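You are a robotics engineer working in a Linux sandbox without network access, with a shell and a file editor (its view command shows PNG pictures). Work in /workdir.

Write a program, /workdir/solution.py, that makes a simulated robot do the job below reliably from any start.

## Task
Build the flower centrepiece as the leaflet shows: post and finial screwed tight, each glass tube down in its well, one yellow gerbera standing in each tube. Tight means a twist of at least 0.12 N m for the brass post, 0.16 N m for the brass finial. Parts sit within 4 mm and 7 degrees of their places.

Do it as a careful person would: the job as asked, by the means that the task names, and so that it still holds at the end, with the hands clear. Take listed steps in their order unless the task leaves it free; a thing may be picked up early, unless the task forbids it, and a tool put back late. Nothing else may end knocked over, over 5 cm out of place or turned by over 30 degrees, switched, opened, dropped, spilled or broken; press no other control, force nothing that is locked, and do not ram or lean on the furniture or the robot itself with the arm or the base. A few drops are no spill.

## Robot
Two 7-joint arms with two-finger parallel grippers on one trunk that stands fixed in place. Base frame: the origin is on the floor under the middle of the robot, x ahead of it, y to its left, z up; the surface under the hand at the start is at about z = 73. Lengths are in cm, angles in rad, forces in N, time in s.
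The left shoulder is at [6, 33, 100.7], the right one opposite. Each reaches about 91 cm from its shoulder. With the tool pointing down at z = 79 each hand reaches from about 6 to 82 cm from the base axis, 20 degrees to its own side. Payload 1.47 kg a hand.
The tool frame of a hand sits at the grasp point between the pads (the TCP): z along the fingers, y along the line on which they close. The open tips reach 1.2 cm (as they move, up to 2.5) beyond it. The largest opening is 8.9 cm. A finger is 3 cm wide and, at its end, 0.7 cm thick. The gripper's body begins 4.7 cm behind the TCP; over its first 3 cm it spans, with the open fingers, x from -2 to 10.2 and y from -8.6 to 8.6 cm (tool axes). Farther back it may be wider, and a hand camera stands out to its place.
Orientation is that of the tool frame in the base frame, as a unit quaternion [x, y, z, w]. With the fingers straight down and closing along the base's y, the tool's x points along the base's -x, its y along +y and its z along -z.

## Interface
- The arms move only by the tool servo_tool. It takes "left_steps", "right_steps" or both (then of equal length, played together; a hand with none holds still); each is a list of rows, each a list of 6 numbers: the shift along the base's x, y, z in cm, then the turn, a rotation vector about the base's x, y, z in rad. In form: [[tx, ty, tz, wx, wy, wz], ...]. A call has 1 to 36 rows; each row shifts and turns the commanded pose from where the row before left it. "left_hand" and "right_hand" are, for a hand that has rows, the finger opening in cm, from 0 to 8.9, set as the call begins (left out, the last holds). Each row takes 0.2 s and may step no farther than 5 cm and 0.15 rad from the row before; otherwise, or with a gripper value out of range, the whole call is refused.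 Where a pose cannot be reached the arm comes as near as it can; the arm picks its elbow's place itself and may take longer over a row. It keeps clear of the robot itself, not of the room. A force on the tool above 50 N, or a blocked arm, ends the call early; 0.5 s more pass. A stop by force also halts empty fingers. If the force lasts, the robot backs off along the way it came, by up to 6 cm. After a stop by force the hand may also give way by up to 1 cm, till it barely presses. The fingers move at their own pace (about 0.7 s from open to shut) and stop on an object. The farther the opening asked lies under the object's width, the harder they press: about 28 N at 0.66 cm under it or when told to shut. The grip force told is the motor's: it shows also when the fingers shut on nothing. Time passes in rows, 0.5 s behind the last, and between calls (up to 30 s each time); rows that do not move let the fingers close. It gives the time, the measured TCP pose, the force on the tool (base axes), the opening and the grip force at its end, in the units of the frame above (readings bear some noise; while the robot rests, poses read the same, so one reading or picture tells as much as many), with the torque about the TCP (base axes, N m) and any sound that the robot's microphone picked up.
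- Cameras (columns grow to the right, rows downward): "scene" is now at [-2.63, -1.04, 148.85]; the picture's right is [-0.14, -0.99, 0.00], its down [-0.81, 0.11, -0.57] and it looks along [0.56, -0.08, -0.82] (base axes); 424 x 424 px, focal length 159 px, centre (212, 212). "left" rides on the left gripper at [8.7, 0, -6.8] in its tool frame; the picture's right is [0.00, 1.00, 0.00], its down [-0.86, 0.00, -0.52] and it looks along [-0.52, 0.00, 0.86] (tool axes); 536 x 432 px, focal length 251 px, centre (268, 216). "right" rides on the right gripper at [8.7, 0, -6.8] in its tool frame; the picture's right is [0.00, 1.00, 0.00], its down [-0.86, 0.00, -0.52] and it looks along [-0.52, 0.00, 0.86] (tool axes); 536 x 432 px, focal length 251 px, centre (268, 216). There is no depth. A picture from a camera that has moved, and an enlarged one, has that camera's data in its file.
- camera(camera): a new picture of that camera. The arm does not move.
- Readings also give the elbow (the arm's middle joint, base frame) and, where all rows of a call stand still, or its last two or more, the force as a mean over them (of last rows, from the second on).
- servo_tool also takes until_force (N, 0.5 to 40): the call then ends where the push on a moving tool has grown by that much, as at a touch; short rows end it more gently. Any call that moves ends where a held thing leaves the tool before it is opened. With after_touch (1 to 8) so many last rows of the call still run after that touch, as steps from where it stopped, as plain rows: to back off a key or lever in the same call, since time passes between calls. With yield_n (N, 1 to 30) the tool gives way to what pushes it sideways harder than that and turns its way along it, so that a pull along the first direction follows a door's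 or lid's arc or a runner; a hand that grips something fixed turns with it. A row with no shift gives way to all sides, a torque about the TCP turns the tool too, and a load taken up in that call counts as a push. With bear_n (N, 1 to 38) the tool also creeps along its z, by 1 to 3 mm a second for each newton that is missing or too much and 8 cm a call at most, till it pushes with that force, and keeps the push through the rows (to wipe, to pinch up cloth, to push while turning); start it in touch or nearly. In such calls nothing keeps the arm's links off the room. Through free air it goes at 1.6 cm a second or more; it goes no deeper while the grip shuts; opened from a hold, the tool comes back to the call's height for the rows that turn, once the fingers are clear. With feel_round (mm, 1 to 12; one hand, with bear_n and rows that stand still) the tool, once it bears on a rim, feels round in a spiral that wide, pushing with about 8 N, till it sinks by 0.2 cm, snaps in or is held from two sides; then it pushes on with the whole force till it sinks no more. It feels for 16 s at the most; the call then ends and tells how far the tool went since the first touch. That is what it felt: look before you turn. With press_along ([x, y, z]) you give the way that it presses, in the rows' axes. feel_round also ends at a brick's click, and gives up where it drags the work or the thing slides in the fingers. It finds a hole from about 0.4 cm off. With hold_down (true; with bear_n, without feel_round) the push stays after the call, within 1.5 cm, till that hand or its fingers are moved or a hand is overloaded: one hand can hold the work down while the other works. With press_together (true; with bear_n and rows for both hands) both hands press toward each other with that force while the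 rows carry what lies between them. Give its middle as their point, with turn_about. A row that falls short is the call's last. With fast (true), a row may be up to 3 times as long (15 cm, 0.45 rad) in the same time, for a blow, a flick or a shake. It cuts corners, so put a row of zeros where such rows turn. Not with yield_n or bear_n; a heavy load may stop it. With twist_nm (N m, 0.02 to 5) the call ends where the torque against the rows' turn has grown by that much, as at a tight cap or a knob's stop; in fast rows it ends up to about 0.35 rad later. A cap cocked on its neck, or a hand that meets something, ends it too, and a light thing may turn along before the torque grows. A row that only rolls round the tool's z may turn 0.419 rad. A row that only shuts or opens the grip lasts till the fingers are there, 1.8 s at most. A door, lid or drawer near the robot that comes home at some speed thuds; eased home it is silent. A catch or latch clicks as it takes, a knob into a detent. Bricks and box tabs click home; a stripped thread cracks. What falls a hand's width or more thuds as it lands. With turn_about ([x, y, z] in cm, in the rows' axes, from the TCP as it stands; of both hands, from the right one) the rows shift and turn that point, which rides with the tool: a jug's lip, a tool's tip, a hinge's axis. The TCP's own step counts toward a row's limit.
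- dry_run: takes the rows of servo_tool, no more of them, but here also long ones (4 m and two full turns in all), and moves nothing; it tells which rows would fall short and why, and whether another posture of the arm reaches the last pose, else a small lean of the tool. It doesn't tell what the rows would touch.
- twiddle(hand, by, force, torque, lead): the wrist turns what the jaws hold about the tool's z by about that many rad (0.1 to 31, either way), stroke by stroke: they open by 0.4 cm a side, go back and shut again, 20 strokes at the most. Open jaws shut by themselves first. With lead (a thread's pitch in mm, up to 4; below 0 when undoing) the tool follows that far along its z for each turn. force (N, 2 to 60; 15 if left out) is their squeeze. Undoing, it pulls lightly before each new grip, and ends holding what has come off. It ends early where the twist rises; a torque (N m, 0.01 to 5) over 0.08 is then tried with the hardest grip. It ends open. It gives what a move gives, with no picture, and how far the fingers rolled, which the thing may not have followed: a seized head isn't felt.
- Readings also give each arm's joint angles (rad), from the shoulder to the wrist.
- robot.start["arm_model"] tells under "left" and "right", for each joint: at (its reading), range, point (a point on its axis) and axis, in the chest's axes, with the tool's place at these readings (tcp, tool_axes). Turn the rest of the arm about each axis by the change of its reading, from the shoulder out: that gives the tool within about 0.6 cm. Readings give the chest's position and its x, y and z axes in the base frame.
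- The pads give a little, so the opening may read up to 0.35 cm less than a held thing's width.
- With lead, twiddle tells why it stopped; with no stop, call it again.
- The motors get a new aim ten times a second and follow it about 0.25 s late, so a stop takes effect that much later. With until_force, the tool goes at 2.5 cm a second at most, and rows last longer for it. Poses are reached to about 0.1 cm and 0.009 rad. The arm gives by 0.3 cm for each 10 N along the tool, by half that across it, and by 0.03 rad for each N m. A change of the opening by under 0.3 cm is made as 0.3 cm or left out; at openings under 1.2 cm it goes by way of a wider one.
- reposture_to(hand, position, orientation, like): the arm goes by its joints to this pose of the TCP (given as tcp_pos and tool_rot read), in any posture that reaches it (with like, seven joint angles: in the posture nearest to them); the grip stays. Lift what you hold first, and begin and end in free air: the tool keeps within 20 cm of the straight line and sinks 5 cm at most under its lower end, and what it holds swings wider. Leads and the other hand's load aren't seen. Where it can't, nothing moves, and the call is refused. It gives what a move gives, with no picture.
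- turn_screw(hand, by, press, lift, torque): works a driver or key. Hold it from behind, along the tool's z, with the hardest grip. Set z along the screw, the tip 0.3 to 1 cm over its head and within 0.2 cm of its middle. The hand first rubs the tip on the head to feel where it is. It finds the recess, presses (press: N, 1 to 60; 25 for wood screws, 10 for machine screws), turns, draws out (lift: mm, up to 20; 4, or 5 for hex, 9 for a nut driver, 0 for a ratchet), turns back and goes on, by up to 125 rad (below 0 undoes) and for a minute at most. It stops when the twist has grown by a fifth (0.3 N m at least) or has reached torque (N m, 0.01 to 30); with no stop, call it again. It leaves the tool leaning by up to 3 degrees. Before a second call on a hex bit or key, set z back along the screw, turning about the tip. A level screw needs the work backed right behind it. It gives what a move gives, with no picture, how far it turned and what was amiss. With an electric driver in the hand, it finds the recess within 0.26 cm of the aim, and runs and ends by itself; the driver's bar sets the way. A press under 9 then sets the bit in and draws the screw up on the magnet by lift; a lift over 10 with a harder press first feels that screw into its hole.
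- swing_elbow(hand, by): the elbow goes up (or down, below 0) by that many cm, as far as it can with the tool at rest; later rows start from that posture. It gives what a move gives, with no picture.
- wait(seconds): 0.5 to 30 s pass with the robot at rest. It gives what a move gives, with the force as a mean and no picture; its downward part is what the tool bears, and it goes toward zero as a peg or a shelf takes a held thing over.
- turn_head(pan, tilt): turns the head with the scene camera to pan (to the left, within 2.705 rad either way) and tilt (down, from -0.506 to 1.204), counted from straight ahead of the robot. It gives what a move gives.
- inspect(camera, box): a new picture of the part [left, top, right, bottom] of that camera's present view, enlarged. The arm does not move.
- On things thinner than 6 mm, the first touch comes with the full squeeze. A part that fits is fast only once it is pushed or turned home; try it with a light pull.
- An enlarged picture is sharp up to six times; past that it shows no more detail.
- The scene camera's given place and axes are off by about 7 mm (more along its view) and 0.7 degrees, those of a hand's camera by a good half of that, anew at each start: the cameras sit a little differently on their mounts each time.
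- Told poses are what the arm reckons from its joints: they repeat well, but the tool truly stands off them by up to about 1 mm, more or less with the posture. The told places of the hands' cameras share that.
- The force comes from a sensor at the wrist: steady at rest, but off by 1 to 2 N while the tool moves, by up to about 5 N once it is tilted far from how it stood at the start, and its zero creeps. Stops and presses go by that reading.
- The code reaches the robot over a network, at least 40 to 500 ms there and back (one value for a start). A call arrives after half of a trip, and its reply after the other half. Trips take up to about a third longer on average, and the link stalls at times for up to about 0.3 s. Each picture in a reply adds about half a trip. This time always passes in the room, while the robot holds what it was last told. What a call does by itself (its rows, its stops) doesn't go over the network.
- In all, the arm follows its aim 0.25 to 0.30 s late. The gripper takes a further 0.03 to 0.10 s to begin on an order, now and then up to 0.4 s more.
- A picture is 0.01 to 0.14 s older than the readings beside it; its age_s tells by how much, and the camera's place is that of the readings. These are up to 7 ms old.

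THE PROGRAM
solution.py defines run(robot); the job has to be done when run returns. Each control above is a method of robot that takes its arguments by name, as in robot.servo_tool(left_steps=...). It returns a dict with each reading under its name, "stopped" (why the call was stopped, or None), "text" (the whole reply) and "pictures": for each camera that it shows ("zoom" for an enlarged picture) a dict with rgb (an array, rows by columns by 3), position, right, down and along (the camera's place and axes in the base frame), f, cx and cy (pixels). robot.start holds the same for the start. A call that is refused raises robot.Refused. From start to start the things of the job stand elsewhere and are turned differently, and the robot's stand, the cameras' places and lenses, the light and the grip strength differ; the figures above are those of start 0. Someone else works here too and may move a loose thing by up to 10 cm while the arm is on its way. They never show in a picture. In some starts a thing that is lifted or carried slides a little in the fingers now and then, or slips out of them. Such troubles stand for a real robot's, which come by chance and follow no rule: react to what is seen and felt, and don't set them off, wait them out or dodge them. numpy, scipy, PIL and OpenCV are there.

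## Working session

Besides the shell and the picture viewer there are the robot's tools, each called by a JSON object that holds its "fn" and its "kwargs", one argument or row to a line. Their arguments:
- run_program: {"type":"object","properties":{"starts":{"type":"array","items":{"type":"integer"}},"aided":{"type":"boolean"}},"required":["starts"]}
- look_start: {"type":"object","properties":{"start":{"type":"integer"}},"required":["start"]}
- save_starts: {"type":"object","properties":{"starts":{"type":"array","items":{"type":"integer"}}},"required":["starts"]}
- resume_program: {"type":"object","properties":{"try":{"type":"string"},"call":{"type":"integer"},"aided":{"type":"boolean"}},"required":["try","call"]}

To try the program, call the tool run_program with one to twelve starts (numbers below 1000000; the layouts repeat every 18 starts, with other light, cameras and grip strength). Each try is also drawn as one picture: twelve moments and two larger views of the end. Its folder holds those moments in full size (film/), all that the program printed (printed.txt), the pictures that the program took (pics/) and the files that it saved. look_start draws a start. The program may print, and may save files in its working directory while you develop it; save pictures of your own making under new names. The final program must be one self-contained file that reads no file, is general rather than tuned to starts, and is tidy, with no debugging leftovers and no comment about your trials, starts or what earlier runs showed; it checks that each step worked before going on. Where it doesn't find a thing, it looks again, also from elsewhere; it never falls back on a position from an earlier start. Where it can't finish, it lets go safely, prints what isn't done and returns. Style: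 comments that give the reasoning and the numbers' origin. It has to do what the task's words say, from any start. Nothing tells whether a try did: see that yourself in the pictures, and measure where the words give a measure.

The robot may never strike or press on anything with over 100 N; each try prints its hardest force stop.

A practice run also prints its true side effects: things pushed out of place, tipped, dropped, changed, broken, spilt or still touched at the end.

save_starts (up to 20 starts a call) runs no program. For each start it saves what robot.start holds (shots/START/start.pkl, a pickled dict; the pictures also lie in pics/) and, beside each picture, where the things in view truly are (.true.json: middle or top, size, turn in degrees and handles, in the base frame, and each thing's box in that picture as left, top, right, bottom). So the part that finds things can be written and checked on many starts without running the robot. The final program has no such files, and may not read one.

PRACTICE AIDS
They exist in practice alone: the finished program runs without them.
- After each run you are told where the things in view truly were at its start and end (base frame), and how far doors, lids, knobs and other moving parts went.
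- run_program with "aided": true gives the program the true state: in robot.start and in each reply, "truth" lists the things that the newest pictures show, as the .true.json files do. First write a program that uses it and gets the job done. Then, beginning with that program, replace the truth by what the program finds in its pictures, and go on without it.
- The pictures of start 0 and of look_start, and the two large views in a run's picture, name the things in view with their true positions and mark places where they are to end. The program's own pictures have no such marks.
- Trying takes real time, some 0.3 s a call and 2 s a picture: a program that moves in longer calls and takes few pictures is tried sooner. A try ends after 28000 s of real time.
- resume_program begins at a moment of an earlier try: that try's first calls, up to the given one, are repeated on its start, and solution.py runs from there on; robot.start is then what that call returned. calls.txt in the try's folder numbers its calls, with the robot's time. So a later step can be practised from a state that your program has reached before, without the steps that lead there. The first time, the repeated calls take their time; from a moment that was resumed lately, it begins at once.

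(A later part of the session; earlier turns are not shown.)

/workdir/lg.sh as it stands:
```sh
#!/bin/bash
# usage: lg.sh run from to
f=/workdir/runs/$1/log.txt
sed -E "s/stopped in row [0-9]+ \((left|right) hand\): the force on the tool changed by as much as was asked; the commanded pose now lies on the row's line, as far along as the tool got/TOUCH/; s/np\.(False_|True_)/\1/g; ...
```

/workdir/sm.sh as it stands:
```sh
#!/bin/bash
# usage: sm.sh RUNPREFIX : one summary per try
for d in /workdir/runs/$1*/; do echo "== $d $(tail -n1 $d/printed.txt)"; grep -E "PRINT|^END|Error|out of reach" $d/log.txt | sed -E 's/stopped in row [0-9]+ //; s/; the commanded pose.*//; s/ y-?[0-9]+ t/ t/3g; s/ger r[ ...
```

{"fn": "run_program", "kwargs": {
  "starts": [78,79,80,81,82,83,100,101,102,103,104,105],
  "aided": true
}}

```text
start 78: the program ran to its end; ended at 1379 s after 730 calls; force stops 0; side effects: none; picture: runs/054_start78/film.png
truly, at the start (base frame, cm): marble foot middle [50.4, -9.0, 74.5], turned -8.0 degrees; five-ring tube holder middle [64.6, -36.6, 73.8], turned 166.0 degrees; glass flower tube middle [51.0, -34.3, 78.0], turned -80.0 degrees; glass flower tube middle [33.8, -39.0, 78.0], turned -178.0 degrees; glass flower tube middle [34.1, -0.8, 78.0], turned 141.0 degrees; glass flower tube middle [31.7, -28.7, 78.0], turned -107.0 degrees; glass flower tube middle [37.0, -16.3, 78.0], turned 122.0 degrees; yellow silk gerbera middle [35.3, 16.0, 75.9], turned -68.0 degrees; yellow silk gerbera middle [40.1, 22.6, 75.9], turned 112.0 degrees; yellow silk gerbera middle [46.2, 17.3, 75.9], turned -68.0 degrees; yellow silk gerbera middle [51.0, 23.9, 75.9], turned 112.0 degrees; yellow silk gerbera middle [57.2, 18.6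, 75.9], turned -68.0 degrees; brass post middle [40.9, -44.6, 74.1], turned 119.0 degrees; brass finial middle [39.2, -35.9, 74.4], turned -91.0 degrees; wooden tube stand middle [49.0, -22.8, 73.8], turned -90.0 degrees; wooden flower rest middle [45.9, 20.3, 74.6], turned -83.0 degrees
truly, at the end (base frame, cm): marble foot middle [50.3, -9.0, 74.5], turned -8.0 degrees; five-ring tube holder middle [49.9, -8.7, 81.1], turned 135.0 degrees; glass flower tube middle [45.0, -11.8, 79.0], turned -81.0 degrees; glass flower tube middle [56.2, -9.9, 79.0], turned -178.0 degrees; glass flower tube middle [46.1, -4.8, 79.0], turned 141.0 degrees; glass flower tube middle [51.4, -15.0, 79.0], turned -107.0 degrees; glass flower tube middle [53.0, -3.6, 79.0], turned 153.0 degrees; yellow silk gerbera middle [53.3, -3.1, 82.6], turned -30.0 degrees; yellow silk gerbera middle [46.2, -4.3, 82.6], turned -40.0 degrees; yellow silk gerbera middle [56.8, -9.9, 82.6], turned -60.0 degrees; yellow silk gerbera middle [44.5, -12.2, 82.6], turned -35.0 degrees; yellow silk gerbera middle [51.2, -15.5, 82.6], turned -35.0 degrees; brass post middle [50.3, -9.0, 78.9], turned -140.0 degrees; brass finial middle [50.3, -9.0, 83.3], turned -157.0 degrees; crank knob middle [37.5, 42.0, 74.7], turned -90.0 degrees; spinner crank middle [37.5, 51.9, 74.4], turned -90.0 degrees
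The centrepiece is built.
calls 728 pictures 107 time 1378 cpu 67

start 79: the program ran to its end; ended at 2796 s after 1494 calls; force stops 0; side effects: none; picture: runs/054_start79/film.png
truly, at the start (base frame, cm): marble foot middle [55.7, -22.4, 74.5], turned 7.0 degrees; five-ring tube holder middle [68.9, -53.8, 73.8], turned -3.0 degrees; glass flower tube middle [38.9, -19.8, 78.0], turned -11.0 degrees; glass flower tube middle [42.3, -54.7, 78.0], turned -106.0 degrees; glass flower tube middle [57.7, -43.1, 78.5], turned -75.0 degrees; glass flower tube middle [40.2, -30.5, 78.0], turned 16.0 degrees; glass flower tube middle [69.3, -30.0, 78.0], turned 41.0 degrees; yellow silk gerbera middle [46.8, 1.8, 75.9], turned -81.0 degrees; yellow silk gerbera middle [53.0, 7.0, 75.9], turned 99.0 degrees; yellow silk gerbera middle [57.7, 0.4, 75.9], turned -81.0 degrees; yellow silk gerbera middle [63.9, 5.7, 75.9], turned 99.0 degrees; yellow silk gerbera middle [68.6, -0.9, 75.9], turned -81.0 degrees; brass post middle [52.8, -54.0, 74.1], turned -165.0 degrees; brass finial middle [35.9, -43.2, 74.4], turned -30.0 degrees; wooden tube stand middle [54.7, -40.7, 73.8], turned -95.0 degrees; wooden flower rest middle [58.1, 3.4, 74.6], turned -97.0 degrees
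truly, at the end (base frame, cm): marble foot middle [56.6, -28.5, 74.5], turned 7.0 degrees; five-ring tube holder middle [57.1, -28.4, 81.1], turned 6.0 degrees; glass flower tube middle [52.1, -32.6, 79.0], turned -11.0 degrees; glass flower tube middle [59.1, -34.0, 79.0], turned -136.0 degrees; glass flower tube middle [57.8, -22.6, 79.0], turned -74.0 degrees; glass flower tube middle [51.4, -25.6, 79.0], turned 16.0 degrees; glass flower tube middle [62.6, -27.9, 79.0], turned 41.0 degrees; yellow silk gerbera middle [51.7, -33.0, 82.6], turned -10.0 degrees; yellow silk gerbera middle [50.8, -25.8, 82.6], turned -165.0 degrees; yellow silk gerbera middle [58.9, -34.6, 82.6], turned -38.0 degrees; yellow silk gerbera middle [57.9, -22.0, 82.6], turned -44.0 degrees; yellow silk gerbera middle [63.1, -28.0, 82.6], turned -26.0 degrees; brass post middle [56.6, -28.5, 78.9], turned -50.0 degrees; brass finial middle [56.6, -28.5, 83.3], turned -172.0 degrees; brake button middle [41.5, 46.0, 74.2], turned -90.0 degrees; spinner crank middle [42.5, 36.9, 74.4], turned -90.0 degrees
Setback: the foot is not where it was.
Setback: the finial slipped out of the fingers.
Setback: the finial is not where it was.
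Setback: the finial slipped out of the fingers.
Setback: the left hand did not get to its goal (stopped in row 1 (left hand): the force on the tool changed by as much as was asked; the commanded pose now lies on the row's line, as far along as the tool got).
Setback: the flower slipped out of the fingers.
The centrepiece is built.
calls 1492 pictures 279 time 2795 cpu 317

start 80: the program ran to its end; ended at 1908 s after 962 calls; force stops 0; side effects: none; picture: runs/054_start80/film.png
truly, at the start (base frame, cm): marble foot middle [58.4, -15.7, 74.5], turned -1.0 degrees; five-ring tube holder middle [66.8, -46.0, 73.8], turned 172.0 degrees; glass flower tube middle [35.6, -52.0, 78.0], turned -133.0 degrees; glass flower tube middle [37.3, -41.7, 78.0], turned -35.0 degrees; glass flower tube middle [51.1, -43.2, 78.0], turned -9.0 degrees; glass flower tube middle [70.9, -11.7, 78.0], turned -166.0 degrees; glass flower tube middle [41.6, -19.9, 78.0], turned -53.0 degrees; yellow silk gerbera middle [43.1, 1.6, 75.9], turned -67.0 degrees; yellow silk gerbera middle [47.8, 8.2, 75.9], turned 113.0 degrees; yellow silk gerbera middle [54.0, 3.0, 75.9], turned -67.0 degrees; yellow silk gerbera middle [58.7, 9.6, 75.9], turned 113.0 degrees; yellow silk gerbera middle [64.9, 4.4, 75.9], turned -67.0 degrees; brass post middle [33.7, -36.8, 74.1], turned 176.0 degrees; brass finial middle [42.8, -45.2, 74.4], turned 174.0 degrees; wooden flower rest middle [53.7, 6.0, 74.6], turned -83.0 degrees; wooden tube stand middle [54.0, -32.8, 73.8], turned -90.0 degrees
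truly, at the end (base frame, cm): marble foot middle [58.4, -15.8, 74.5], turned -1.0 degrees; five-ring tube holder middle [58.0, -15.4, 81.1], turned 138.0 degrees; glass flower tube middle [59.9, -21.6, 79.0], turned -137.0 degrees; glass flower tube middle [53.3, -19.0, 79.0], turned -33.0 degrees; glass flower tube middle [53.8, -12.0, 79.0], turned -10.0 degrees; glass flower tube middle [64.4, -16.2, 79.1], turned -156.0 degrees; glass flower tube middle [60.7, -10.2, 79.1], turned -43.0 degrees; yellow silk gerbera middle [52.8, -18.5, 82.6], turned -18.0 degrees; yellow silk gerbera middle [54.0, -11.3, 82.6], turned -27.0 degrees; yellow silk gerbera middle [59.3, -22.1, 82.6], turned -13.0 degrees; yellow silk gerbera middle [61.3, -10.2, 82.5], turned -24.0 degrees; yellow silk gerbera middle [64.9, -16.7, 82.6], turned -85.0 degrees; brass finial middle [58.4, -15.8, 83.3], turned 96.0 degrees; crank knob middle [42.5, 32.0, 74.7], turned -90.0 degrees; spinner crank middle [42.5, 41.9, 74.4], turned -90.0 degrees; brake button middle [41.5, 51.0, 74.2], turned -90.0 degrees
The centrepiece is built.
calls 960 pictures 138 time 1907 cpu 142

start 81: the program ran to its end; ended at 1426 s after 807 calls; force stops 0; side effects: none; picture: runs/054_start81/film.png
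truly, at the start (base frame, cm): marble foot middle [52.4, -12.6, 74.5], turned 95.0 degrees; five-ring tube holder middle [48.6, -51.9, 73.8], turned -136.0 degrees; glass flower tube middle [32.3, -34.8, 78.0], turned -95.0 degrees; glass flower tube middle [31.3, -28.3, 78.0], turned -19.0 degrees; glass flower tube middle [65.0, -19.2, 78.0], turned 127.0 degrees; glass flower tube middle [36.0, -4.2, 78.0], turned 47.0 degrees; glass flower tube middle [49.4, -32.3, 78.0], turned -3.0 degrees; yellow silk gerbera middle [39.1, 14.0, 75.9], turned -87.0 degrees; yellow silk gerbera middle [45.7, 18.6, 75.9], turned 93.0 degrees; yellow silk gerbera middle [49.8, 11.6, 75.9], turned -87.0 degrees; yellow silk gerbera middle [56.5, 16.3, 75.9], turned 93.0 degrees; yellow silk gerbera middle [60.6, 9.3, 75.9], turned -87.0 degrees; brass post middle [45.0, -38.3, 74.1], turned 167.0 degrees; brass finial middle [35.2, -18.9, 74.4], turned 159.0 degrees; wooden tube stand middle [49.0, -27.8, 73.8], turned -90.0 degrees; wooden flower rest middle [50.5, 14.6, 74.6], turned -102.0 degrees
truly, at the end (base frame, cm): marble foot middle [52.4, -12.6, 74.5], turned 94.0 degrees; five-ring tube holder middle [52.1, -13.1, 81.1], turned -122.0 degrees; glass flower tube middle [56.3, -17.2, 79.0], turned -110.0 degrees; glass flower tube middle [49.1, -17.7, 79.0], turned -4.0 degrees; glass flower tube middle [58.0, -10.3, 79.0], turned 127.0 degrees; glass flower tube middle [52.0, -6.6, 79.0], turned 47.0 degrees; glass flower tube middle [46.5, -11.1, 79.0], turned -3.0 degrees; yellow silk gerbera middle [48.8, -18.2, 82.6], turned -40.0 degrees; yellow silk gerbera middle [46.1, -11.4, 82.6], turned -35.0 degrees; yellow silk gerbera middle [56.8, -17.4, 82.6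], turned -2.0 degrees; yellow silk gerbera middle [51.8, -6.0, 82.6], turned -30.0 degrees; yellow silk gerbera middle [58.4, -10.0, 82.6], turned -41.0 degrees; brass post middle [52.4, -12.6, 78.9], turned 49.0 degrees; brass finial middle [52.4, -12.6, 83.3], turned 124.0 degrees; crank knob middle [37.5, 37.0, 74.7], turned -90.0 degrees; spinner crank middle [37.5, 46.9, 74.4], turned -90.0 degrees
Setback: the post slipped out of the fingers.
The centrepiece is built.
calls 805 pictures 138 time 1425 cpu 103

start 82: the program ran to its end; ended at 1415 s after 828 calls; force stops 0; side effects: none; picture: runs/054_start82/film.png
truly, at the start (base frame, cm): marble foot middle [47.5, -19.1, 74.5], turned -8.0 degrees; five-ring tube holder middle [56.1, -56.9, 73.8], turned -76.0 degrees; glass flower tube middle [60.8, -25.2, 78.0], turned 72.0 degrees; glass flower tube middle [45.5, -39.0, 78.0], turned -131.0 degrees; glass flower tube middle [64.9, -19.4, 78.0], turned 166.0 degrees; glass flower tube middle [32.4, -53.2, 78.0], turned 170.0 degrees; glass flower tube middle [36.1, -24.8, 74.3], turned 179.0 degrees; yellow silk gerbera middle [43.7, 3.9, 75.9], turned -63.0 degrees; yellow silk gerbera middle [47.8, 10.8, 75.9], turned 117.0 degrees; yellow silk gerbera middle [54.4, 6.1, 75.9], turned -63.0 degrees; yellow silk gerbera middle [58.6, 13.0, 75.9], turned 117.0 degrees; yellow silk gerbera middle [65.2, 8.3, 75.9], turned -63.0 degrees; brass post middle [37.9, -43.8, 74.1], turned 106.0 degrees; brass finial middle [32.4, -46.3, 74.4], turned -172.0 degrees; wooden flower rest middle [53.8, 9.0, 74.6], turned -78.0 degrees; wooden tube stand middle [49.0, -32.8, 73.8], turned -90.0 degrees
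truly, at the end (base frame, cm): marble foot middle [47.5, -19.1, 74.5], turned -8.0 degrees; five-ring tube holder middle [47.5, -19.7, 81.1], turned -80.0 degrees; glass flower tube middle [50.1, -13.8, 79.0], turned 102.0 degrees; glass flower tube middle [42.1, -21.8, 79.0], turned -131.0 degrees; glass flower tube middle [43.1, -14.9, 79.0], turned 166.0 degrees; glass flower tube middle [48.5, -25.0, 79.0], turned 170.0 degrees; glass flower tube middle [53.3, -20.0, 79.0], turned -141.0 degrees; yellow silk gerbera middle [48.4, -25.6, 82.6], turned -14.0 degrees; yellow silk gerbera middle [50.3, -13.2, 82.6], turned -40.0 degrees; yellow silk gerbera middle [53.9, -19.8, 82.6], turned -45.0 degrees; yellow silk gerbera middle [43.2, -14.4, 82.6], turned -40.0 degrees; yellow silk gerbera middle [41.7, -22.3, 82.6], turned -52.0 degrees; brass finial middle [47.5, -19.1, 83.3], turned -149.0 degrees; crank knob middle [37.5, 32.0, 74.7], turned -90.0 degrees; spinner crank middle [37.5, 41.9, 74.4], turned -90.0 degrees; brake button middle [36.5, 51.0, 74.2], turned -90.0 degrees
The centrepiece is built.
calls 826 pictures 119 time 1415 cpu 83

start 83: the program ran to its end; ended at 1366 s after 718 calls; force stops 0; side effects: none; picture: runs/054_start83/film.png
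truly, at the start (base frame, cm): marble foot middle [58.5, -13.7, 74.5], turned 2.0 degrees; five-ring tube holder middle [76.5, -49.7, 73.8], turned -120.0 degrees; glass flower tube middle [76.4, -6.2, 78.0], turned 24.0 degrees; glass flower tube middle [63.7, -34.4, 78.0], turned -64.0 degrees; glass flower tube middle [44.0, -7.9, 78.0], turned -145.0 degrees; glass flower tube middle [58.1, -34.9, 78.0], turned 120.0 degrees; glass flower tube middle [70.6, -17.2, 78.0], turned 20.0 degrees; yellow silk gerbera middle [49.1, 10.8, 75.9], turned -80.0 degrees; yellow silk gerbera middle [55.2, 16.2, 75.9], turned 100.0 degrees; yellow silk gerbera middle [60.1, 9.7, 75.9], turned -80.0 degrees; yellow silk gerbera middle [66.1, 15.1, 75.9], turned 100.0 degrees; yellow silk gerbera middle [71.0, 8.6, 75.9], turned -80.0 degrees; brass post middle [46.1, -36.5, 74.1], turned -68.0 degrees; brass finial middle [42.8, -45.5, 74.4], turned -36.0 degrees; wooden flower rest middle [60.4, 12.7, 74.6], turned -96.0 degrees; wooden tube stand middle [59.0, -27.8, 73.8], turned -90.0 degrees
truly, at the end (base frame, cm): marble foot middle [58.5, -13.8, 74.5], turned 1.0 degrees; five-ring tube holder middle [58.0, -14.1, 81.1], turned -142.0 degrees; glass flower tube middle [53.5, -10.4, 79.0], turned 23.0 degrees; glass flower tube middle [60.5, -19.4, 79.0], turned -94.0 degrees; glass flower tube middle [60.2, -8.1, 79.0], turned -114.0 degrees; glass flower tube middle [53.7, -17.5, 79.0], turned 120.0 degrees; glass flower tube middle [64.5, -13.6, 79.0], turned 20.0 degrees; yellow silk gerbera middle [53.2, -17.6, 82.6], turned -40.0 degrees; yellow silk gerbera middle [52.9, -10.5, 82.6], turned -38.0 degrees; yellow silk gerbera middle [60.4, -20.0, 82.6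], turned -31.0 degrees; yellow silk gerbera middle [60.4, -7.5, 82.6], turned -35.0 degrees; yellow silk gerbera middle [64.9, -13.2, 82.6], turned -62.0 degrees; brass post middle [58.5, -13.8, 78.9], turned -168.0 degrees; brass finial middle [58.5, -13.8, 83.3], turned -76.0 degrees; crank knob middle [47.5, 37.0, 74.7], turned -90.0 degrees; spinner crank middle [47.5, 46.9, 74.4], turned -90.0 degrees
The centrepiece is built.
calls 716 pictures 107 time 1365 cpu 64

start 100: the program ran to its end; ended at 1372 s after 756 calls; force stops 0; side effects: none; picture: runs/054_start100/film.png
truly, at the start (base frame, cm): marble foot middle [47.5, -19.1, 74.5], turned -8.0 degrees; five-ring tube holder middle [56.1, -56.9, 73.8], turned -76.0 degrees; glass flower tube middle [60.8, -25.2, 78.0], turned 72.0 degrees; glass flower tube middle [45.5, -39.0, 78.0], turned -131.0 degrees; glass flower tube middle [64.9, -19.4, 78.0], turned 166.0 degrees; glass flower tube middle [32.4, -53.2, 78.0], turned 170.0 degrees; glass flower tube middle [36.1, -24.8, 74.3], turned 179.0 degrees; yellow silk gerbera middle [43.7, 3.9, 75.9], turned -63.0 degrees; yellow silk gerbera middle [47.8, 10.8, 75.9], turned 117.0 degrees; yellow silk gerbera middle [54.4, 6.1, 75.9], turned -63.0 degrees; yellow silk gerbera middle [58.6, 13.0, 75.9], turned 117.0 degrees; yellow silk gerbera middle [65.2, 8.3, 75.9], turned -63.0 degrees; brass post middle [37.9, -43.8, 74.1], turned 106.0 degrees; brass finial middle [32.4, -46.3, 74.4], turned -172.0 degrees; wooden flower rest middle [53.8, 9.0, 74.6], turned -78.0 degrees; wooden tube stand middle [49.0, -32.8, 73.8], turned -90.0 degrees
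truly, at the end (base frame, cm): marble foot middle [47.5, -19.1, 74.5], turned -8.0 degrees; five-ring tube holder middle [47.6, -19.7, 81.1], turned -80.0 degrees; glass flower tube middle [50.1, -13.7, 79.0], turned 102.0 degrees; glass flower tube middle [42.2, -22.0, 79.0], turned -131.0 degrees; glass flower tube middle [43.3, -14.9, 79.0], turned 166.0 degrees; glass flower tube middle [48.6, -25.1, 79.0], turned 170.0 degrees; glass flower tube middle [53.5, -19.9, 79.0], turned -141.0 degrees; yellow silk gerbera middle [48.8, -25.5, 82.6], turned -18.0 degrees; yellow silk gerbera middle [50.0, -13.2, 82.6], turned -40.0 degrees; yellow silk gerbera middle [54.0, -19.8, 82.6], turned -44.0 degrees; yellow silk gerbera middle [43.1, -14.4, 82.6], turned -35.0 degrees; yellow silk gerbera middle [41.9, -22.5, 82.6], turned -52.0 degrees; brass post middle [47.5, -19.1, 78.9], turned -67.0 degrees; brass finial middle [47.5, -19.1, 83.3], turned -146.0 degrees; crank knob middle [37.5, 32.0, 74.7], turned -90.0 degrees; spinner crank middle [37.5, 41.9, 74.4], turned -90.0 degrees
The centrepiece is built.
calls 754 pictures 118 time 1372 cpu 86

start 101: the program ran to its end; ended at 1288 s after 688 calls; force stops 0; side effects: none; picture: runs/054_start101/film.png
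truly, at the start (base frame, cm): marble foot middle [58.5, -13.7, 74.5], turned 2.0 degrees; five-ring tube holder middle [76.5, -49.7, 73.8], turned -120.0 degrees; glass flower tube middle [76.4, -6.2, 78.0], turned 24.0 degrees; glass flower tube middle [63.7, -34.4, 78.0], turned -64.0 degrees; glass flower tube middle [44.0, -7.9, 78.0], turned -145.0 degrees; glass flower tube middle [58.1, -34.9, 78.0], turned 120.0 degrees; glass flower tube middle [70.6, -17.2, 78.0], turned 20.0 degrees; yellow silk gerbera middle [49.1, 10.8, 75.9], turned -80.0 degrees; yellow silk gerbera middle [55.2, 16.2, 75.9], turned 100.0 degrees; yellow silk gerbera middle [60.1, 9.7, 75.9], turned -80.0 degrees; yellow silk gerbera middle [66.1, 15.1, 75.9], turned 100.0 degrees; yellow silk gerbera middle [71.0, 8.6, 75.9], turned -80.0 degrees; brass post middle [46.1, -36.5, 74.1], turned -68.0 degrees; brass finial middle [42.8, -45.5, 74.4], turned -36.0 degrees; wooden flower rest middle [60.4, 12.7, 74.6], turned -96.0 degrees; wooden tube stand middle [59.0, -27.8, 73.8], turned -90.0 degrees
truly, at the end (base frame, cm): marble foot middle [58.5, -13.8, 74.5], turned 2.0 degrees; five-ring tube holder middle [58.0, -14.1, 81.1], turned -142.0 degrees; glass flower tube middle [53.5, -10.4, 79.0], turned -36.0 degrees; glass flower tube middle [60.5, -19.4, 79.0], turned -94.0 degrees; glass flower tube middle [60.2, -8.1, 79.0], turned -111.0 degrees; glass flower tube middle [53.8, -17.4, 79.0], turned 120.0 degrees; glass flower tube middle [64.6, -13.5, 79.0], turned 19.0 degrees; yellow silk gerbera middle [53.3, -17.6, 82.6], turned -40.0 degrees; yellow silk gerbera middle [53.0, -10.5, 82.6], turned -35.0 degrees; yellow silk gerbera middle [60.5, -20.0, 82.6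], turned -25.0 degrees; yellow silk gerbera middle [60.4, -7.5, 82.6], turned -29.0 degrees; yellow silk gerbera middle [65.0, -13.2, 82.6], turned -63.0 degrees; brass post middle [58.5, -13.8, 78.9], turned 171.0 degrees; brass finial middle [58.5, -13.8, 83.3], turned -70.0 degrees; crank knob middle [47.5, 37.0, 74.7], turned -90.0 degrees; spinner crank middle [47.5, 46.9, 74.4], turned -90.0 degrees
The centrepiece is built.
calls 686 pictures 107 time 1287 cpu 61

start 102: the program ran to its end; ended at 1287 s after 730 calls; force stops 0; side effects: none; picture: runs/054_start102/film.png
truly, at the start (base frame, cm): marble foot middle [61.6, -17.4, 74.5], turned -94.0 degrees; five-ring tube holder middle [66.9, -48.9, 73.8], turned -118.0 degrees; glass flower tube middle [40.9, -11.0, 78.0], turned -55.0 degrees; glass flower tube middle [48.4, -19.2, 78.0], turned -168.0 degrees; glass flower tube middle [41.7, -21.2, 78.0], turned -75.0 degrees; glass flower tube middle [45.5, -48.7, 78.0], turned -44.0 degrees; glass flower tube middle [40.6, -15.9, 78.0], turned -60.0 degrees; yellow silk gerbera middle [42.2, 1.3, 75.9], turned -63.0 degrees; yellow silk gerbera middle [46.4, 8.3, 75.9], turned 117.0 degrees; yellow silk gerbera middle [53.0, 3.6, 75.9], turned -63.0 degrees; yellow silk gerbera middle [57.2, 10.5, 75.9], turned 117.0 degrees; yellow silk gerbera middle [63.8, 5.8, 75.9], turned -63.0 degrees; brass post middle [44.4, -41.0, 74.1], turned -159.0 degrees; brass finial middle [33.2, -33.4, 74.4], turned -36.0 degrees; wooden flower rest middle [52.4, 6.5, 74.6], turned -78.0 degrees; wooden tube stand middle [54.0, -32.8, 73.8], turned -90.0 degrees
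truly, at the end (base frame, cm): marble foot middle [61.6, -17.5, 74.5], turned -95.0 degrees; five-ring tube holder middle [61.6, -18.0, 81.1], turned -92.0 degrees; glass flower tube middle [61.2, -23.4, 79.0], turned -55.0 degrees; glass flower tube middle [65.4, -12.8, 79.0], turned -154.0 degrees; glass flower tube middle [58.4, -12.4, 79.0], turned -43.0 degrees; glass flower tube middle [67.1, -19.7, 79.0], turned -44.0 degrees; glass flower tube middle [55.8, -18.9, 79.0], turned -120.0 degrees; yellow silk gerbera middle [65.6, -12.3, 82.6], turned -40.0 degrees; yellow silk gerbera middle [58.6, -11.9, 82.6], turned -34.0 degrees; yellow silk gerbera middle [67.6, -19.3, 82.6], turned -60.0 degrees; yellow silk gerbera middle [55.5, -19.5, 82.6], turned -40.0 degrees; yellow silk gerbera middle [61.4, -24.0, 82.6], turned -53.0 degrees; brass post middle [61.6, -17.5, 78.9], turned 1.0 degrees; brass finial middle [61.6, -17.5, 83.3], turned -69.0 degrees; crank knob middle [42.5, 32.0, 74.7], turned -90.0 degrees; spinner crank middle [42.5, 41.9, 74.4], turned -90.0 degrees
The centrepiece is built.
calls 728 pictures 112 time 1287 cpu 66

start 103: the program ran to its end; ended at 1689 s after 939 calls; force stops 0; side effects: none; picture: runs/054_start103/film.png
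truly, at the start (base frame, cm): marble foot middle [45.5, -19.5, 74.5], turned 3.0 degrees; five-ring tube holder middle [51.5, -45.7, 73.8], turned -1.0 degrees; glass flower tube middle [32.1, -16.8, 78.0], turned 76.0 degrees; glass flower tube middle [29.3, -7.3, 78.0], turned 18.0 degrees; glass flower tube middle [29.3, -38.7, 78.0], turned 167.0 degrees; glass flower tube middle [38.4, -39.0, 78.0], turned -143.0 degrees; glass flower tube middle [63.5, -22.8, 78.0], turned 104.0 degrees; yellow silk gerbera middle [36.8, 6.7, 75.9], turned -70.0 degrees; yellow silk gerbera middle [41.8, 13.0, 75.9], turned 110.0 degrees; yellow silk gerbera middle [47.8, 7.5, 75.9], turned -70.0 degrees; yellow silk gerbera middle [52.8, 13.8, 75.9], turned 110.0 degrees; yellow silk gerbera middle [58.7, 8.3, 75.9], turned -70.0 degrees; brass post middle [38.4, -44.7, 74.1], turned 2.0 degrees; brass finial middle [29.3, -45.1, 74.4], turned -38.0 degrees; wooden flower rest middle [47.5, 10.5, 74.6], turned -86.0 degrees; wooden tube stand middle [44.0, -32.8, 73.8], turned -90.0 degrees
truly, at the end (base frame, cm): marble foot middle [45.3, -19.6, 74.5], turned 3.0 degrees; five-ring tube holder middle [45.9, -19.7, 81.1], turned 2.0 degrees; glass flower tube middle [51.3, -19.4, 79.0], turned 76.0 degrees; glass flower tube middle [40.3, -16.3, 79.0], turned 18.0 degrees; glass flower tube middle [47.5, -25.3, 79.0], turned 137.0 degrees; glass flower tube middle [40.6, -23.5, 79.0], turned -137.0 degrees; glass flower tube middle [46.8, -13.9, 79.0], turned 134.0 degrees; yellow silk gerbera middle [51.9, -19.3, 82.6], turned -48.0 degrees; yellow silk gerbera middle [47.2, -13.4, 82.6], turned -41.0 degrees; yellow silk gerbera middle [47.4, -25.9, 82.6], turned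 -30.0 degrees; yellow silk gerbera middle [39.8, -16.6, 82.6], turned -40.0 degrees; yellow silk gerbera middle [40.2, -23.9, 82.6], turned -34.0 degrees; brass post middle [45.3, -19.6, 78.9], turned 14.0 degrees; brass finial middle [45.3, -19.6, 83.3], turned 168.0 degrees; crank knob middle [32.5, 32.0, 74.7], turned -90.0 degrees; spinner crank middle [32.5, 41.9, 74.4], turned -90.0 degrees
Setback: the holder slipped out of the fingers.
Setback: the tube slipped out of the fingers.
The centrepiece is built.
calls 937 pictures 158 time 1689 cpu 130

start 104: the program ran to its end; ended at 1636 s after 760 calls; force stops 0; side effects: none; picture: runs/054_start104/film.png
truly, at the start (base frame, cm): marble foot middle [51.2, -7.3, 74.5], turned 11.0 degrees; five-ring tube holder middle [65.4, -46.5, 73.8], turned -177.0 degrees; glass flower tube middle [49.4, -39.4, 78.0], turned 89.0 degrees; glass flower tube middle [58.7, -31.9, 78.0], turned -163.0 degrees; glass flower tube middle [41.6, -41.9, 78.0], turned 22.0 degrees; glass flower tube middle [70.1, -13.7, 78.0], turned 180.0 degrees; glass flower tube middle [72.5, -8.4, 78.0], turned -9.0 degrees; yellow silk gerbera middle [45.4, 13.6, 75.9], turned -63.0 degrees; yellow silk gerbera middle [49.6, 20.5, 75.9], turned 117.0 degrees; yellow silk gerbera middle [56.2, 15.8, 75.9], turned -63.0 degrees; yellow silk gerbera middle [60.4, 22.7, 75.9], turned 117.0 degrees; yellow silk gerbera middle [67.0, 18.0, 75.9], turned -63.0 degrees; brass post middle [36.4, -32.0, 74.1], turned 162.0 degrees; brass finial middle [44.2, -32.9, 74.4], turned -163.0 degrees; wooden flower rest middle [55.6, 18.7, 74.6], turned -79.0 degrees; wooden tube stand middle [54.0, -22.8, 73.8], turned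 -90.0 degrees
truly, at the end (base frame, cm): marble foot middle [51.1, -7.4, 74.5], turned 10.0 degrees; five-ring tube holder middle [50.6, -7.2, 81.1], turned 154.0 degrees; glass flower tube middle [47.0, -11.8, 79.0], turned 89.0 degrees; glass flower tube middle [45.8, -4.7, 79.0], turned -163.0 degrees; glass flower tube middle [53.9, -12.8, 79.0], turned 7.0 degrees; glass flower tube middle [57.0, -6.4, 79.0], turned 150.0 degrees; glass flower tube middle [52.0, -1.5, 79.0], turned -24.0 degrees; yellow silk gerbera middle [54.0, -13.3, 82.6], turned 0.0 degrees; yellow silk gerbera middle [52.3, -1.0, 82.6], turned -51.0 degrees; yellow silk gerbera middle [57.6, -6.3, 82.6], turned -62.0 degrees; yellow silk gerbera middle [45.6, -4.1, 82.6], turned -25.0 degrees; yellow silk gerbera middle [46.5, -12.2, 82.6], turned -49.0 degrees; brass post middle [51.1, -7.4, 78.9], turned -120.0 degrees; brass finial middle [51.1, -7.4, 83.3], turned 86.0 degrees; crank knob middle [42.5, 42.0, 74.7], turned -90.0 degrees; spinner crank middle [42.5, 51.9, 74.4], turned -90.0 degrees
The centrepiece is built.
calls 758 pictures 109 time 1634 cpu 67

start 105: the program ran to its end; ended at 1336 s after 751 calls; force stops 0; side effects: none; picture: runs/054_start105/film.png
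truly, at the start (base frame, cm): marble foot middle [43.1, -21.2, 74.5], turned 1.0 degrees; five-ring tube holder middle [53.0, -60.4, 73.8], turned 175.0 degrees; glass flower tube middle [59.0, -23.1, 78.0], turned -60.0 degrees; glass flower tube middle [32.3, -54.1, 78.0], turned -66.0 degrees; glass flower tube middle [67.2, -30.0, 78.0], turned -135.0 degrees; glass flower tube middle [61.7, -10.6, 78.0], turned 92.0 degrees; glass flower tube middle [68.6, -42.3, 78.0], turned 114.0 degrees; yellow silk gerbera middle [36.7, -1.0, 75.9], turned -57.0 degrees; yellow silk gerbera middle [40.2, 6.3, 75.9], turned 123.0 degrees; yellow silk gerbera middle [47.2, 2.3, 75.9], turned -57.0 degrees; yellow silk gerbera middle [50.7, 9.6, 75.9], turned 123.0 degrees; yellow silk gerbera middle [57.7, 5.5, 75.9], turned -57.0 degrees; brass post middle [56.8, -44.5, 74.1], turned 180.0 degrees; brass finial middle [40.0, -59.2, 74.4], turned -82.0 degrees; wooden flower rest middle [46.3, 5.1, 74.6], turned -73.0 degrees; wooden tube stand middle [49.0, -37.8, 73.8], turned -90.0 degrees
truly, at the end (base frame, cm): marble foot middle [43.1, -21.1, 74.5], turned 1.0 degrees; five-ring tube holder middle [42.6, -20.7, 81.1], turned 145.0 degrees; glass flower tube middle [49.0, -21.0, 79.0], turned -60.0 degrees; glass flower tube middle [45.0, -26.8, 79.0], turned -96.0 degrees; glass flower tube middle [38.2, -17.7, 79.0], turned -135.0 degrees; glass flower tube middle [44.9, -15.4, 79.0], turned 122.0 degrees; glass flower tube middle [38.2, -24.7, 79.0], turned 113.0 degrees; yellow silk gerbera middle [45.2, -27.3, 82.6], turned -34.0 degrees; yellow silk gerbera middle [45.1, -14.9, 82.6], turned -40.0 degrees; yellow silk gerbera middle [49.5, -20.6, 82.6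], turned -45.0 degrees; yellow silk gerbera middle [37.7, -17.6, 82.6], turned -40.0 degrees; yellow silk gerbera middle [37.8, -25.0, 82.6], turned -39.0 degrees; brass finial middle [43.1, -21.1, 83.3], turned -163.0 degrees; brake button middle [36.5, 46.0, 74.2], turned -90.0 degrees; spinner crank middle [37.5, 36.9, 74.4], turned -90.0 degrees; crank knob middle [37.5, 27.0, 74.7], turned -90.0 degrees
The centrepiece is built.
calls 749 pictures 109 time 1335 cpu 64
```

```bash
cd /workdir; ./sm.sh 054 | grep -E "^==|^END" | paste - - | sed -E 's/.workdir.runs.//; s/calls.*END//' | cut -c1-200; W=190 ./lg.sh 054_start80 0 9999 | grep -v -E "see (tube|flower)|confirm|gripped|STEP tube|grip " | sed -n 1,90p
```

```text
== 054_start100/  fin r0.0 z83.3 y-138 t0; pos r0.0 z78.9 y-59 t0; hol r0.6 z81.1 t0; T T T T T foo r0.0 z74.5 t0; g5; g6; g4; g5; g5;
== 054_start101/  fin r0.0 z83.3 y-72 t0; pos r0.0 z78.9 y169 t0; hol r0.6 z81.1 t0; T T T T T foo r0.0 z74.5 t0; g4; g4; g5; g3; g4;
== 054_start102/  fin r0.0 z83.3 y26 t0; pos r0.0 z78.9 y96 t0; hol r0.5 z81.1 t0; T T T T T foo r0.0 z74.5 t0; g6; g4; g5; g5; g5;
== 054_start103/  fin r0.0 z83.3 y165 t0; pos r0.0 z78.9 y11 t0; hol r0.6 z81.1 t0; T T T T T foo r0.0 z74.5 t0; g4; g3; g4; g4; g5;
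== 054_start104/  fin r0.0 z83.3 y76 t0; pos r0.0 z78.9 y-130 t0; hol r0.5 z81.1 t0; T T T T T foo r0.0 z74.5 t0; g4; g5; g4; g5; g3;
== 054_start105/  fin r0.0 z83.3 y-164 t0; pos r0.0 z78.9 y-81 t0; hol r0.6 z81.1 t0; T T T T T foo r0.0 z74.5 t0; g4; g3; g4; g5; g5;
== 054_start78/  fin r0.0 z83.3 y-149 t0; pos r0.0 z78.9 y-132 t0; hol r0.5 z81.1 t0; T T T T T foo r0.0 z74.5 t0; g5; g6; g4; g4; g4;
== 054_start79/  fin r0.0 z83.3 y-179 t0; pos r0.0 z78.9 y-57 t0; hol r0.5 z81.1 t0; T T T T T foo r0.0 z74.5 t0; g3; g4; g4; g4; g5;
== 054_start80/  fin r0.0 z83.3 y97 t0; pos r0.0 z78.9 y-84 t0; hol r0.6 z81.1 t0; tub r6.0 z79.0 t2; tub r6.0 z79.0 t2; tub r6.0 z79.0 t3; tub r6.0 z79.1 t3; tub r6.1 z79.1 t3; foo r0.0 z74.5 t0; g7;
== 054_start81/  fin r0.0 z83.3 y30 t0; pos r0.0 z78.9 y-45 t0; hol r0.6 z81.1 t0; T T T T T foo r0.0 z74.5 t0; g4; g5; g5; g6; g5;
== 054_start82/  fin r0.0 z83.3 y-141 t0; pos r0.0 z78.9 y-100 t0; hol r0.6 z81.1 t0; T T T T T foo r0.0 z74.5 t0; g4; g4; g4; g5; g4;
== 054_start83/  fin r0.0 z83.3 y-77 t0; pos r0.0 z78.9 y-169 t0; hol r0.6 z81.1 t0; T T T T T foo r0.0 z74.5 t0; g5; g4; g5; g4; g3;
#81 v23 calibrate right 9 [ 0.12 -0.37 0. -0.8 -0. 0.13 -0.05 -0.17 0. -0.01 0. ] [0.96 0.82 0.84 0.88 0.76 0.69 0.93 0.87 0.82] 
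#97 v27 calibrate left 5 [ 0.09 -0.04 0. -0.17 -0. 0.16 -0. -0.17 0. -0. -0. ] [0.91 0.76 0.78 0.81 0.74] 
#97 v27 holder [ 67.2 -46.06 72.89] [0. 0. 1.] 0.56 [0.83 0.93 0.93 0.91 0.86] 
#112 v32 survey [('flower', ([58.8, 9.7, 75.8]), False), ('flower', ([43.2, 1.5, 75.7]), False), ('flower', ([47.9, 8.3, 75.8]), False), ('flower', ([54.1, 2.9, 75.8]), False), ('flower', ([
#112 v32 STEP post on the foot 
#116 v33 see post [ 37.64 -37.11 74.1 ] [-1. 0.07 0. ] [0.85 0.83] TRUE [33.7, -36.8, 74.1] yaw 176.0 tilt 90 z [73.0, 75.2]
#119 v33 lay open right [(([ 41., -13., 74.]), 175), (([ 53., -53., 74.]), -167), (([ 45., -12., 74.]), 98), (([ 41., -13., 74.]), 100), (([ 47., -25., 74.]), -58), (([ 55., -49., 74.]), -88
#123 v34 see post [ 37.61 -37.09 74.1 ] [-1. 0.07 0. ] [0.88 0.77] TRUE [33.7, -36.8, 74.1] yaw 176.0 tilt 90 z [73.0, 75.2]
#126 v34 lay open left [(([ 47., -24., 74.]), -97), (([38., 14., 74.]), -89), (([38., 21., 74.]), -86), (([38., 14., 74.]), -124), (([38., 21., 74.]), -121), (([38., 14., 74.]), 126), (([38.
#130 v35 see post [ 37.7 -37.2 74.1] [-1. 0.07 0. ] [0.98 0.88] TRUE [33.7, -36.8, 74.1] yaw 176.0 tilt 90 z [73.0, 75.2]
#137 v36 see post [ 37.61 -37.09 74.1 ] [-1. 0.07 0. ] [0.85 0.77] TRUE [33.7, -36.8, 74.1] yaw 176.0 tilt 90 z [73.0, 75.2]
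#155 v38 set down [ 0.04 -0.01 0.03] [0.1 0.1 0.3] est [ 53.34 -52.53 78.03] TRUE [53.4, -52.5, 78.0] yaw -35.0 tilt 0 z [73.0, 83.0]
#161 v39 see post [ 37.62 -37.09 74.09] [-1. 0.07 0. ] [0.92 0.83] TRUE [33.7, -36.8, 74.1] yaw 176.0 tilt 90 z [73.0, 75.2]
#164 v39 lay open right [(([ 46., -53., 74.]), -136), (([ 41., -13., 74.]), 175), (([ 43., -26., 74.]), -133), (([ 45., -12., 74.]), 98), (([ 41., -13., 74.]), 100), (([ 47., -25., 74.]), -5
#168 v40 see post [ 37.6 -37.06 74.09] [-1. 0.07 0. ] [0.9 0.83] TRUE [33.7, -36.8, 74.1] yaw 176.0 tilt 90 z [73.0, 75.2]
#173 v41 see post [ 37.68 -37.07 74.09] [-1. 0.07 0. ] [0.98 0.79] TRUE [33.7, -36.8, 74.1] yaw 176.0 tilt 90 z [73.0, 75.2]
#185 v41 set down [-0.17 0.17 -0.02] [-0.3 -0.2 -0.2] est [ 45.03 -11.83 74.08] TRUE [45.0, -11.8, 74.1] yaw 14.0 tilt 90 z [73.0, 75.2]
#192 v42 see post [ 45.8 -15.83 74.1 ] [-0.15 0.99 -0. ] [0.98 0.58] TRUE [45.3, -11.8, 74.1] yaw 8.0 tilt 90 z [72.8, 75.4]
#197 v43 see post [ 45.82 -15.8 74.1 ] [-0.14 0.99 -0. ] [0.77 0.42] TRUE [45.3, -11.8, 74.1] yaw 8.0 tilt 90 z [72.8, 75.4]
#205 v43 set down [-0.05 0.15 0.03] [-0.2 0.4 0.4] est [ 46.05 -52.35 77.08] TRUE [46.1, -52.4, 77.1] yaw -87.0 tilt 0 z [73.0, 81.1]
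#211 v44 see post [ 45.99 -52.36 73. ] [-0. -0. 1.] [1. 0.46] TRUE [46.1, -52.4, 77.0] yaw -87.0 tilt 0 z [73.0, 81.1]
#216 v45 see post [ 45.99 -52.37 73. ] [-0. -0. 1.] [0.94 0.81] TRUE [46.1, -52.4, 77.0] yaw -87.0 tilt 0 z [73.0, 81.1]
#227 v46 foot [ 58.35 -15.74 73. ] -0.8 None [0.94 0.71 0.46 0.81 0.92 0.79] TRUE [58.4, -15.7, 74.5] yaw -1.0 tilt 0 z [73.0, 76.1]
#231 v46 seat True [-0.03 0. 0.01] [-0.3 0.1 -0.4] est [ 58.32 -15.74 79.26] TRUE [58.4, -15.7, 79.3] yaw -85.0 tilt 0 z [75.2, 83.3]
#233 v46 STEP post tight 
#237 v47 foot [ 58.38 -15.74 73. ] -0.8 None [1. 0.71 0.54 0.88 0.9 0.79] TRUE [58.4, -15.7, 74.5] yaw -1.0 tilt 0 z [73.0, 76.1]
 #242 twiddle: fingers rolled: 18.675 | strokes: 7
#242 v47 twiddle 31.0 0.05 None 18.675 [ 58.32 -15.8 79.97 -170.36 0.46 -0.04] 
 #243 twiddle: fingers rolled: 5.393 | strokes: 4 | stopped: the twist at the wrist rose to the torque asked for
#243 v47 twiddle 31.0 0.05 the twist at the wrist rose to the torque asked for 5.393 [ 58.36 -15.81 79.91 -104.95 -0.19 -0.43] 
#268 v47 wrench [0.13 0.14 0.17 0.14 0.2 0.15 0.19 0.23 0.33 0.25 0.3 ] [-0.4 0.8 -0.5] 
#270 v47 STEP holder on the post 
#275 v48 see holder [ 67.25 -46.06 73.05] [0. 0. 1.] 28.188136854282874 [0.9 0.92 0.96 0.92 0.85] TRUE [66.8, -46.0, 73.8] yaw 172.0 tilt 0 z [73.0, 74.6]
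#280 v49 see holder [ 67.29 -46.08 73.01] [-0. 0. 1.] 28.10619236650197 [0.88 0.86 0.96 1. 0.92] TRUE [66.8, -46.0, 73.8] yaw 172.0 tilt 0 z [73.0, 74.6]
#290 v50 foot [ 58.33 -15.79 73. ] -0.9 None [0.77 0.67 0.65 0.38 0.52 0.69] TRUE [58.4, -15.8, 74.5] yaw -1.0 tilt 0 z [73.0, 76.1]
#296 v50 seat True [ 0.05 -0. 0.06] [ 0.4 0.8 -0.6] est [ 58.39 -15.78 80.36] TRUE [58.0, -15.4, 81.1] yaw 143.0 tilt 0 z [80.3, 82.0]
#301 v51 foot [ 58.34 -15.78 73. ] -0.9 -0.1165135013563011 [0.88 0.38 0.56 0.27 0.48 0.56 0.92 0.88 0.81 0.85 0.9 ] TRUE [58.4, -15.8, 74.5] yaw -1.0 tilt 0 z [73.0, 76.1]
#301 v51 STEP finial on the post 
#310 v53 examine [ 42.73 -45.15 74.4 ] [ 0. -0. 1.] 0.95 TRUE [42.8, -45.2, 74.4] yaw 174.0 tilt 0 z [73.0, 75.8]
#315 v54 see finial [ 42.76 -45.17 73. ] [ 0. -0. 1.] [1.] TRUE [42.8, -45.2, 74.4] yaw 174.0 tilt 0 z [73.0, 75.8]
#320 v55 see finial [ 42.74 -45.17 73.01] [ 0. -0. 1.] [0.83] TRUE [42.8, -45.2, 74.4] yaw 174.0 tilt 0 z [73.0, 75.8]
#331 v56 foot [ 58.38 -15.77 73. ] -1.1 0.1059360452252361 [0.89 0.5 0.54 0.62 0.69 0.58 0.96 0.79 0.62 0.38 0.94] TRUE [58.4, -15.8, 74.5] yaw -1.0 tilt 0 z [73.0, 76.1]
#335 v56 seat True [ 0.03 -0.04 0.02] [-0.6 0.5 -0.6] est [ 58.4 -15.81 83.92] TRUE [58.4, -15.8, 83.9] yaw 131.0 tilt 0 z [82.5, 85.3]
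#337 v56 STEP finial tight 
#340 v57 foot [ 58.37 -15.77 73. ] -1.2 0.21178363982407106 [0.78 0.5 0.69 0.75 0.58 0.71 0.94 0.79 0.76 0.67 0.92] TRUE [58.4, -15.8, 74.5] yaw -1.0 tilt 0 z [73.0, 76.1]
 #347 twiddle: fingers rolled: 18.675 | strokes: 7
#347 v57 twiddle 31.0 0.05 None 18.675 [ 58.36 -15.83 85.3 -170.94 -0.11 0.12] 
 #348 twiddle: fingers rolled: 15.708 | strokes: 6
#348 v57 twiddle 31.0 0.05 None 15.708 [ 58.3 -15.77 85.19 -170.6 0.23 -0.02] 
 #349 twiddle: fingers rolled: 3.176 | strokes: 4 | stopped: the twist at the wrist rose to the torque asked for
#349 v57 twiddle 31.0 0.05 the twist at the wrist rose to the torque asked for 3.176 [ 58.36 -15.82 85.23 -4.47 -0.1 -0.46] 
#354 v58 foot [ 58.34 -15.8 73. ] -0.9 4.9573016167377855 [0.9 0.44 0.65 0.23 0.56 0.54 0.92 0.79 0.79 0.92 0.94] TRUE [58.4, -15.8, 74.5] yaw -1.0 tilt 0 z [73.0, 76.1]
#357 v59 foot [ 58.35 -15.78 73. ] -1.0 4.994702869162127 [0.81 0.5 0.44 0.71 0.67 0.69 0.83 0.71 0.86 0.71 0.92] TRUE [58.4, -15.8, 74.5] yaw -1.0 tilt 0 z [73.0, 76.1]
 #364 twiddle: fingers rolled: -1.501 | strokes: 2
#364 v59 twiddle -1.5 0.08 None -1.501 [ 58.34 -15.82 85.32 86.03 0.08 -0.08] 
#369 v60 foot [ 58.33 -15.78 73. ] -0.9 5.001836058059437 [0.88 0.42 0.65 0.19 0.48 0.48 0.9 0.81 0.77 0.92 0.94] TRUE [58.4, -15.8, 74.5] yaw -1.0 tilt 0 z [73.0, 76.1]
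#372 v61 foot [ 58.37 -15.8 73. ] -1.0 5.013290205274987 [0.81 0.52 0.48 0.65 0.67 0.73 0.88 0.67 0.86 0.75 0.92] TRUE [58.4, -15.8, 74.5] yaw -1.0 tilt 0 z [73.0, 76.1]
#383 v62 foot [ 58.33 -15.8 73. ] -0.9 0.14276283954649127 [0.9 0.42 0.54 0.1 0.46 0.46 0.9 0.79 0.92 0.88 0.9 ] TRUE [58.4, -15.8, 74.5] yaw -1.0 tilt 0 z [73.0, 76.1]
#386 v63 foot [ 58.38 -15.81 73. ] -1.0 0.23185669408802534 [0.79 0.5 0.54 0.67 0.52 0.67 0.96 0.77 0.79 0.84 0.94] TRUE [58.4, -15.8, 74.5] yaw -1.0 tilt 0 z [73.0, 76.1]
 #391 twiddle: fingers rolled: 1.082 | strokes: 3 | stopped: the twist at the wrist rose to the torque asked for
#391 v63 twiddle 31.0 0.05 the twist at the wrist rose to the torque asked for 1.082 [ 58.35 -15.8 85.55 -71.45 -0.23 0.12] 
#396 v64 foot [ 58.3 -15.78 73. ] -0.9 0.11421175193205638 [0.9 0.42 0.6 0.15 0.44 0.46 0.88 0.65 0.88 0.9 0.85] TRUE [58.4, -15.8, 74.5] yaw -1.0 tilt 0 z [73.0, 76.1]
#399 v65 foot [ 58.37 -15.81 73. ] -0.9 0.1400439036310864 [0.85 0.52 0.42 0.58 0.5 0.65 0.94 0.77 0.8 0.88 0.92] TRUE [58.4, -15.8, 74.5] yaw -1.0 tilt 0 z [73.0, 76.1]
 #403 twiddle: fingers rolled: 0.017 | strokes: 2 | stopped: the twist at the wrist rose to the torque asked for
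#403 v65 twiddle 31.0 0.05 the twist at the wrist rose to the torque asked for 0.017 [ 58.41 -15.82 85.25 -1.6 0.12 -0.11] 
#433 v65 wrench [0.06 0.07 0.07 0.08 0.1 0.11 0.1 0.13 0.16 0.17 0.22 0.27 0.34 0.31] [-0.3 0.5 -1.1] 
#438 v66 foot [ 58.32 -15.78 73. ] -1.0 -5.127147253515524 [0.88 0.44 0.54 0.17 0.6 0.54 0.9 0.83 0.92 0.96 0.88] TRUE [58.4, -15.8, 74.5] yaw -1.0 tilt 0 z [73.0, 76.1]
#454 v69 foot [ 58.39 -15.8 73. ] -1.4 -4.850277159965876 [0.81 0.48 0.48 0.63 0.31 0.73 0.92 0.79 0.21 0.04 0.92] TRUE [58.4, -15.8, 74.5] yaw -1.0 tilt 0 z [73.0, 76.1]
#457 v69 seat True [-0.01 0.02 0.07] [-0.1 0.9 -0.8] est [ 64.36 -16.3 79.06] TRUE [64.4, -16.3, 79.1] yaw -166.0 tilt 4 z [74.0, 84.2]
#461 v70 tube in well 0 [-0.03 0.1 0.07] [0.75 0.79] 
#476 v73 foot [ 58.35 -15.79 73. ] -1.2 -4.900374581227937 [0.75 0.58 0.77 0.27 0.15 0.6 0.65 0.9 0.19 0.74 0.92] TRUE [58.4, -15.8, 74.5] yaw -1.0 tilt 0 z [73.0, 76.1]
#479 v73 seat True [-0.02 -0.01 0.1 ] [-0.3 0.9 -0.7] est [ 60.67 -10.29 79.09] TRUE [60.7, -10.2, 79.1] yaw -38.0 tilt 5 z [74.0, 84.2]
#483 v74 tube in well 1 [-0.32 -0.01 -0.17] [0.77 0.67] 
#501 v77 foot [ 58.37 -15.79 73. ] -1.6 -4.48158535858916 [0.93 0.65 0.17 0.67 0.46 0.35 0.6 0.92 0.92 0.92 0.9 ] TRUE [58.4, -15.8, 74.5] yaw -1.0 tilt 0 z [73.0, 76.1]
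#507 v77 seat True [-0.05 0.01 0.08] [ 0.3 0.7 -0.8] est [ 53.84 -11.85 79.07] TRUE [53.8, -11.8, 79.1] yaw -9.0 tilt 4 z [73.9, 84.2]
#511 v78 tube in well 2 [ 0.01 -0.1 0.22] [0.85 0.88] 
#527 v81 foot [ 58.36 -15.8 73. ] -1.2 -5.104729582405096 [0.75 0.17 0.38 0.15 0.52 0.62 0.85 0.62 0.62 0.73 0.83] TRUE [58.4, -15.8, 74.5] yaw -1.0 tilt 0 z [73.0, 76.1]
#533 v81 seat True [ 0.08 -0.07 0.09] [-0.5 0.9 -1.1] est [ 53.32 -18.97 79.07] TRUE [53.4, -18.9, 79.1] yaw -35.0 tilt 5 z [73.9, 84.2]
#537 v82 tube in well 3 [-0.05 -0.15 -0.08] [0.96 0.88] 
#555 v85 foot [ 58.37 -15.79 73. ] -1.3 -4.733400623123503 [0.74 0.25 0.4 0.17 0.35 0.48 0.67 0.65 0.69 0.29 0.65] TRUE [58.4, -15.8, 74.5] yaw -1.0 tilt 0 z [73.0, 76.1]
#561 v85 seat True [0.01 0.04 0.11] [-1.1 0.5 -1.1] est [ 59.77 -21.57 79.1 ] TRUE [59.9, -21.6, 79.1] yaw -132.0 tilt 4 z [74.0, 84.3]
#565 v86 tube in well 4 [-0.02 -0.02 -0.19] [0.85 0.92] 
#565 v86 STEP flower 1 
#568 v87 foot [ 58.29 -15.87 73. ] -1.3 -4.382973324627254 [0.75 0.27 0.19 0.44 0.44 0.35 0.75 0.58 0.65 0.69 0.71] TRUE [58.4, -15.8, 74.5] yaw -1.0 tilt 0 z [73.0, 76.1]
#588 v90 stem [-0.11 -0.2 0. ] [[0.92 0.77]] est [ 59.98 -21.66 94.93] TRUE [59.8, -21.6, 94.9] yaw -11.0 tilt 0 z [86.7, 103.0]
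#591 v90 plant [ 0.01 -0.06 0.09] [ 58.8 -21.1 86.7 -25. 81.2 0. ] [0.4 1.7 2.1] est [ 60.01 -21.7 82.65] TRUE [60.0, -21.7, 82.6] yaw -10.0 tilt 0 z [74.5, 90.8]
#600 v92 lean 5.6 [ -0.31 -0.16 227.89] [ 59. -22.23 82.51] [0.96 0.77 0.96 0.56] TRUE [59.3, -22.2, 82.6] yaw -10.0 tilt 6 z [74.0, 91.1]
#605 v93 head [1.] (1.0,-6.3 t6)
#605 v93 STEP flower 2 
#607 v94 foot [ 58.28 -15.87 73. ] -1.2 -4.440262436827271 [0.81 0.35 0.21 0.48 0.54 0.33 0.19 0.54 0.81 0.71 0.73] TRUE [58.4, -15.8, 74.5] yaw -1.0 tilt 0 z [73.0, 76.1]
```

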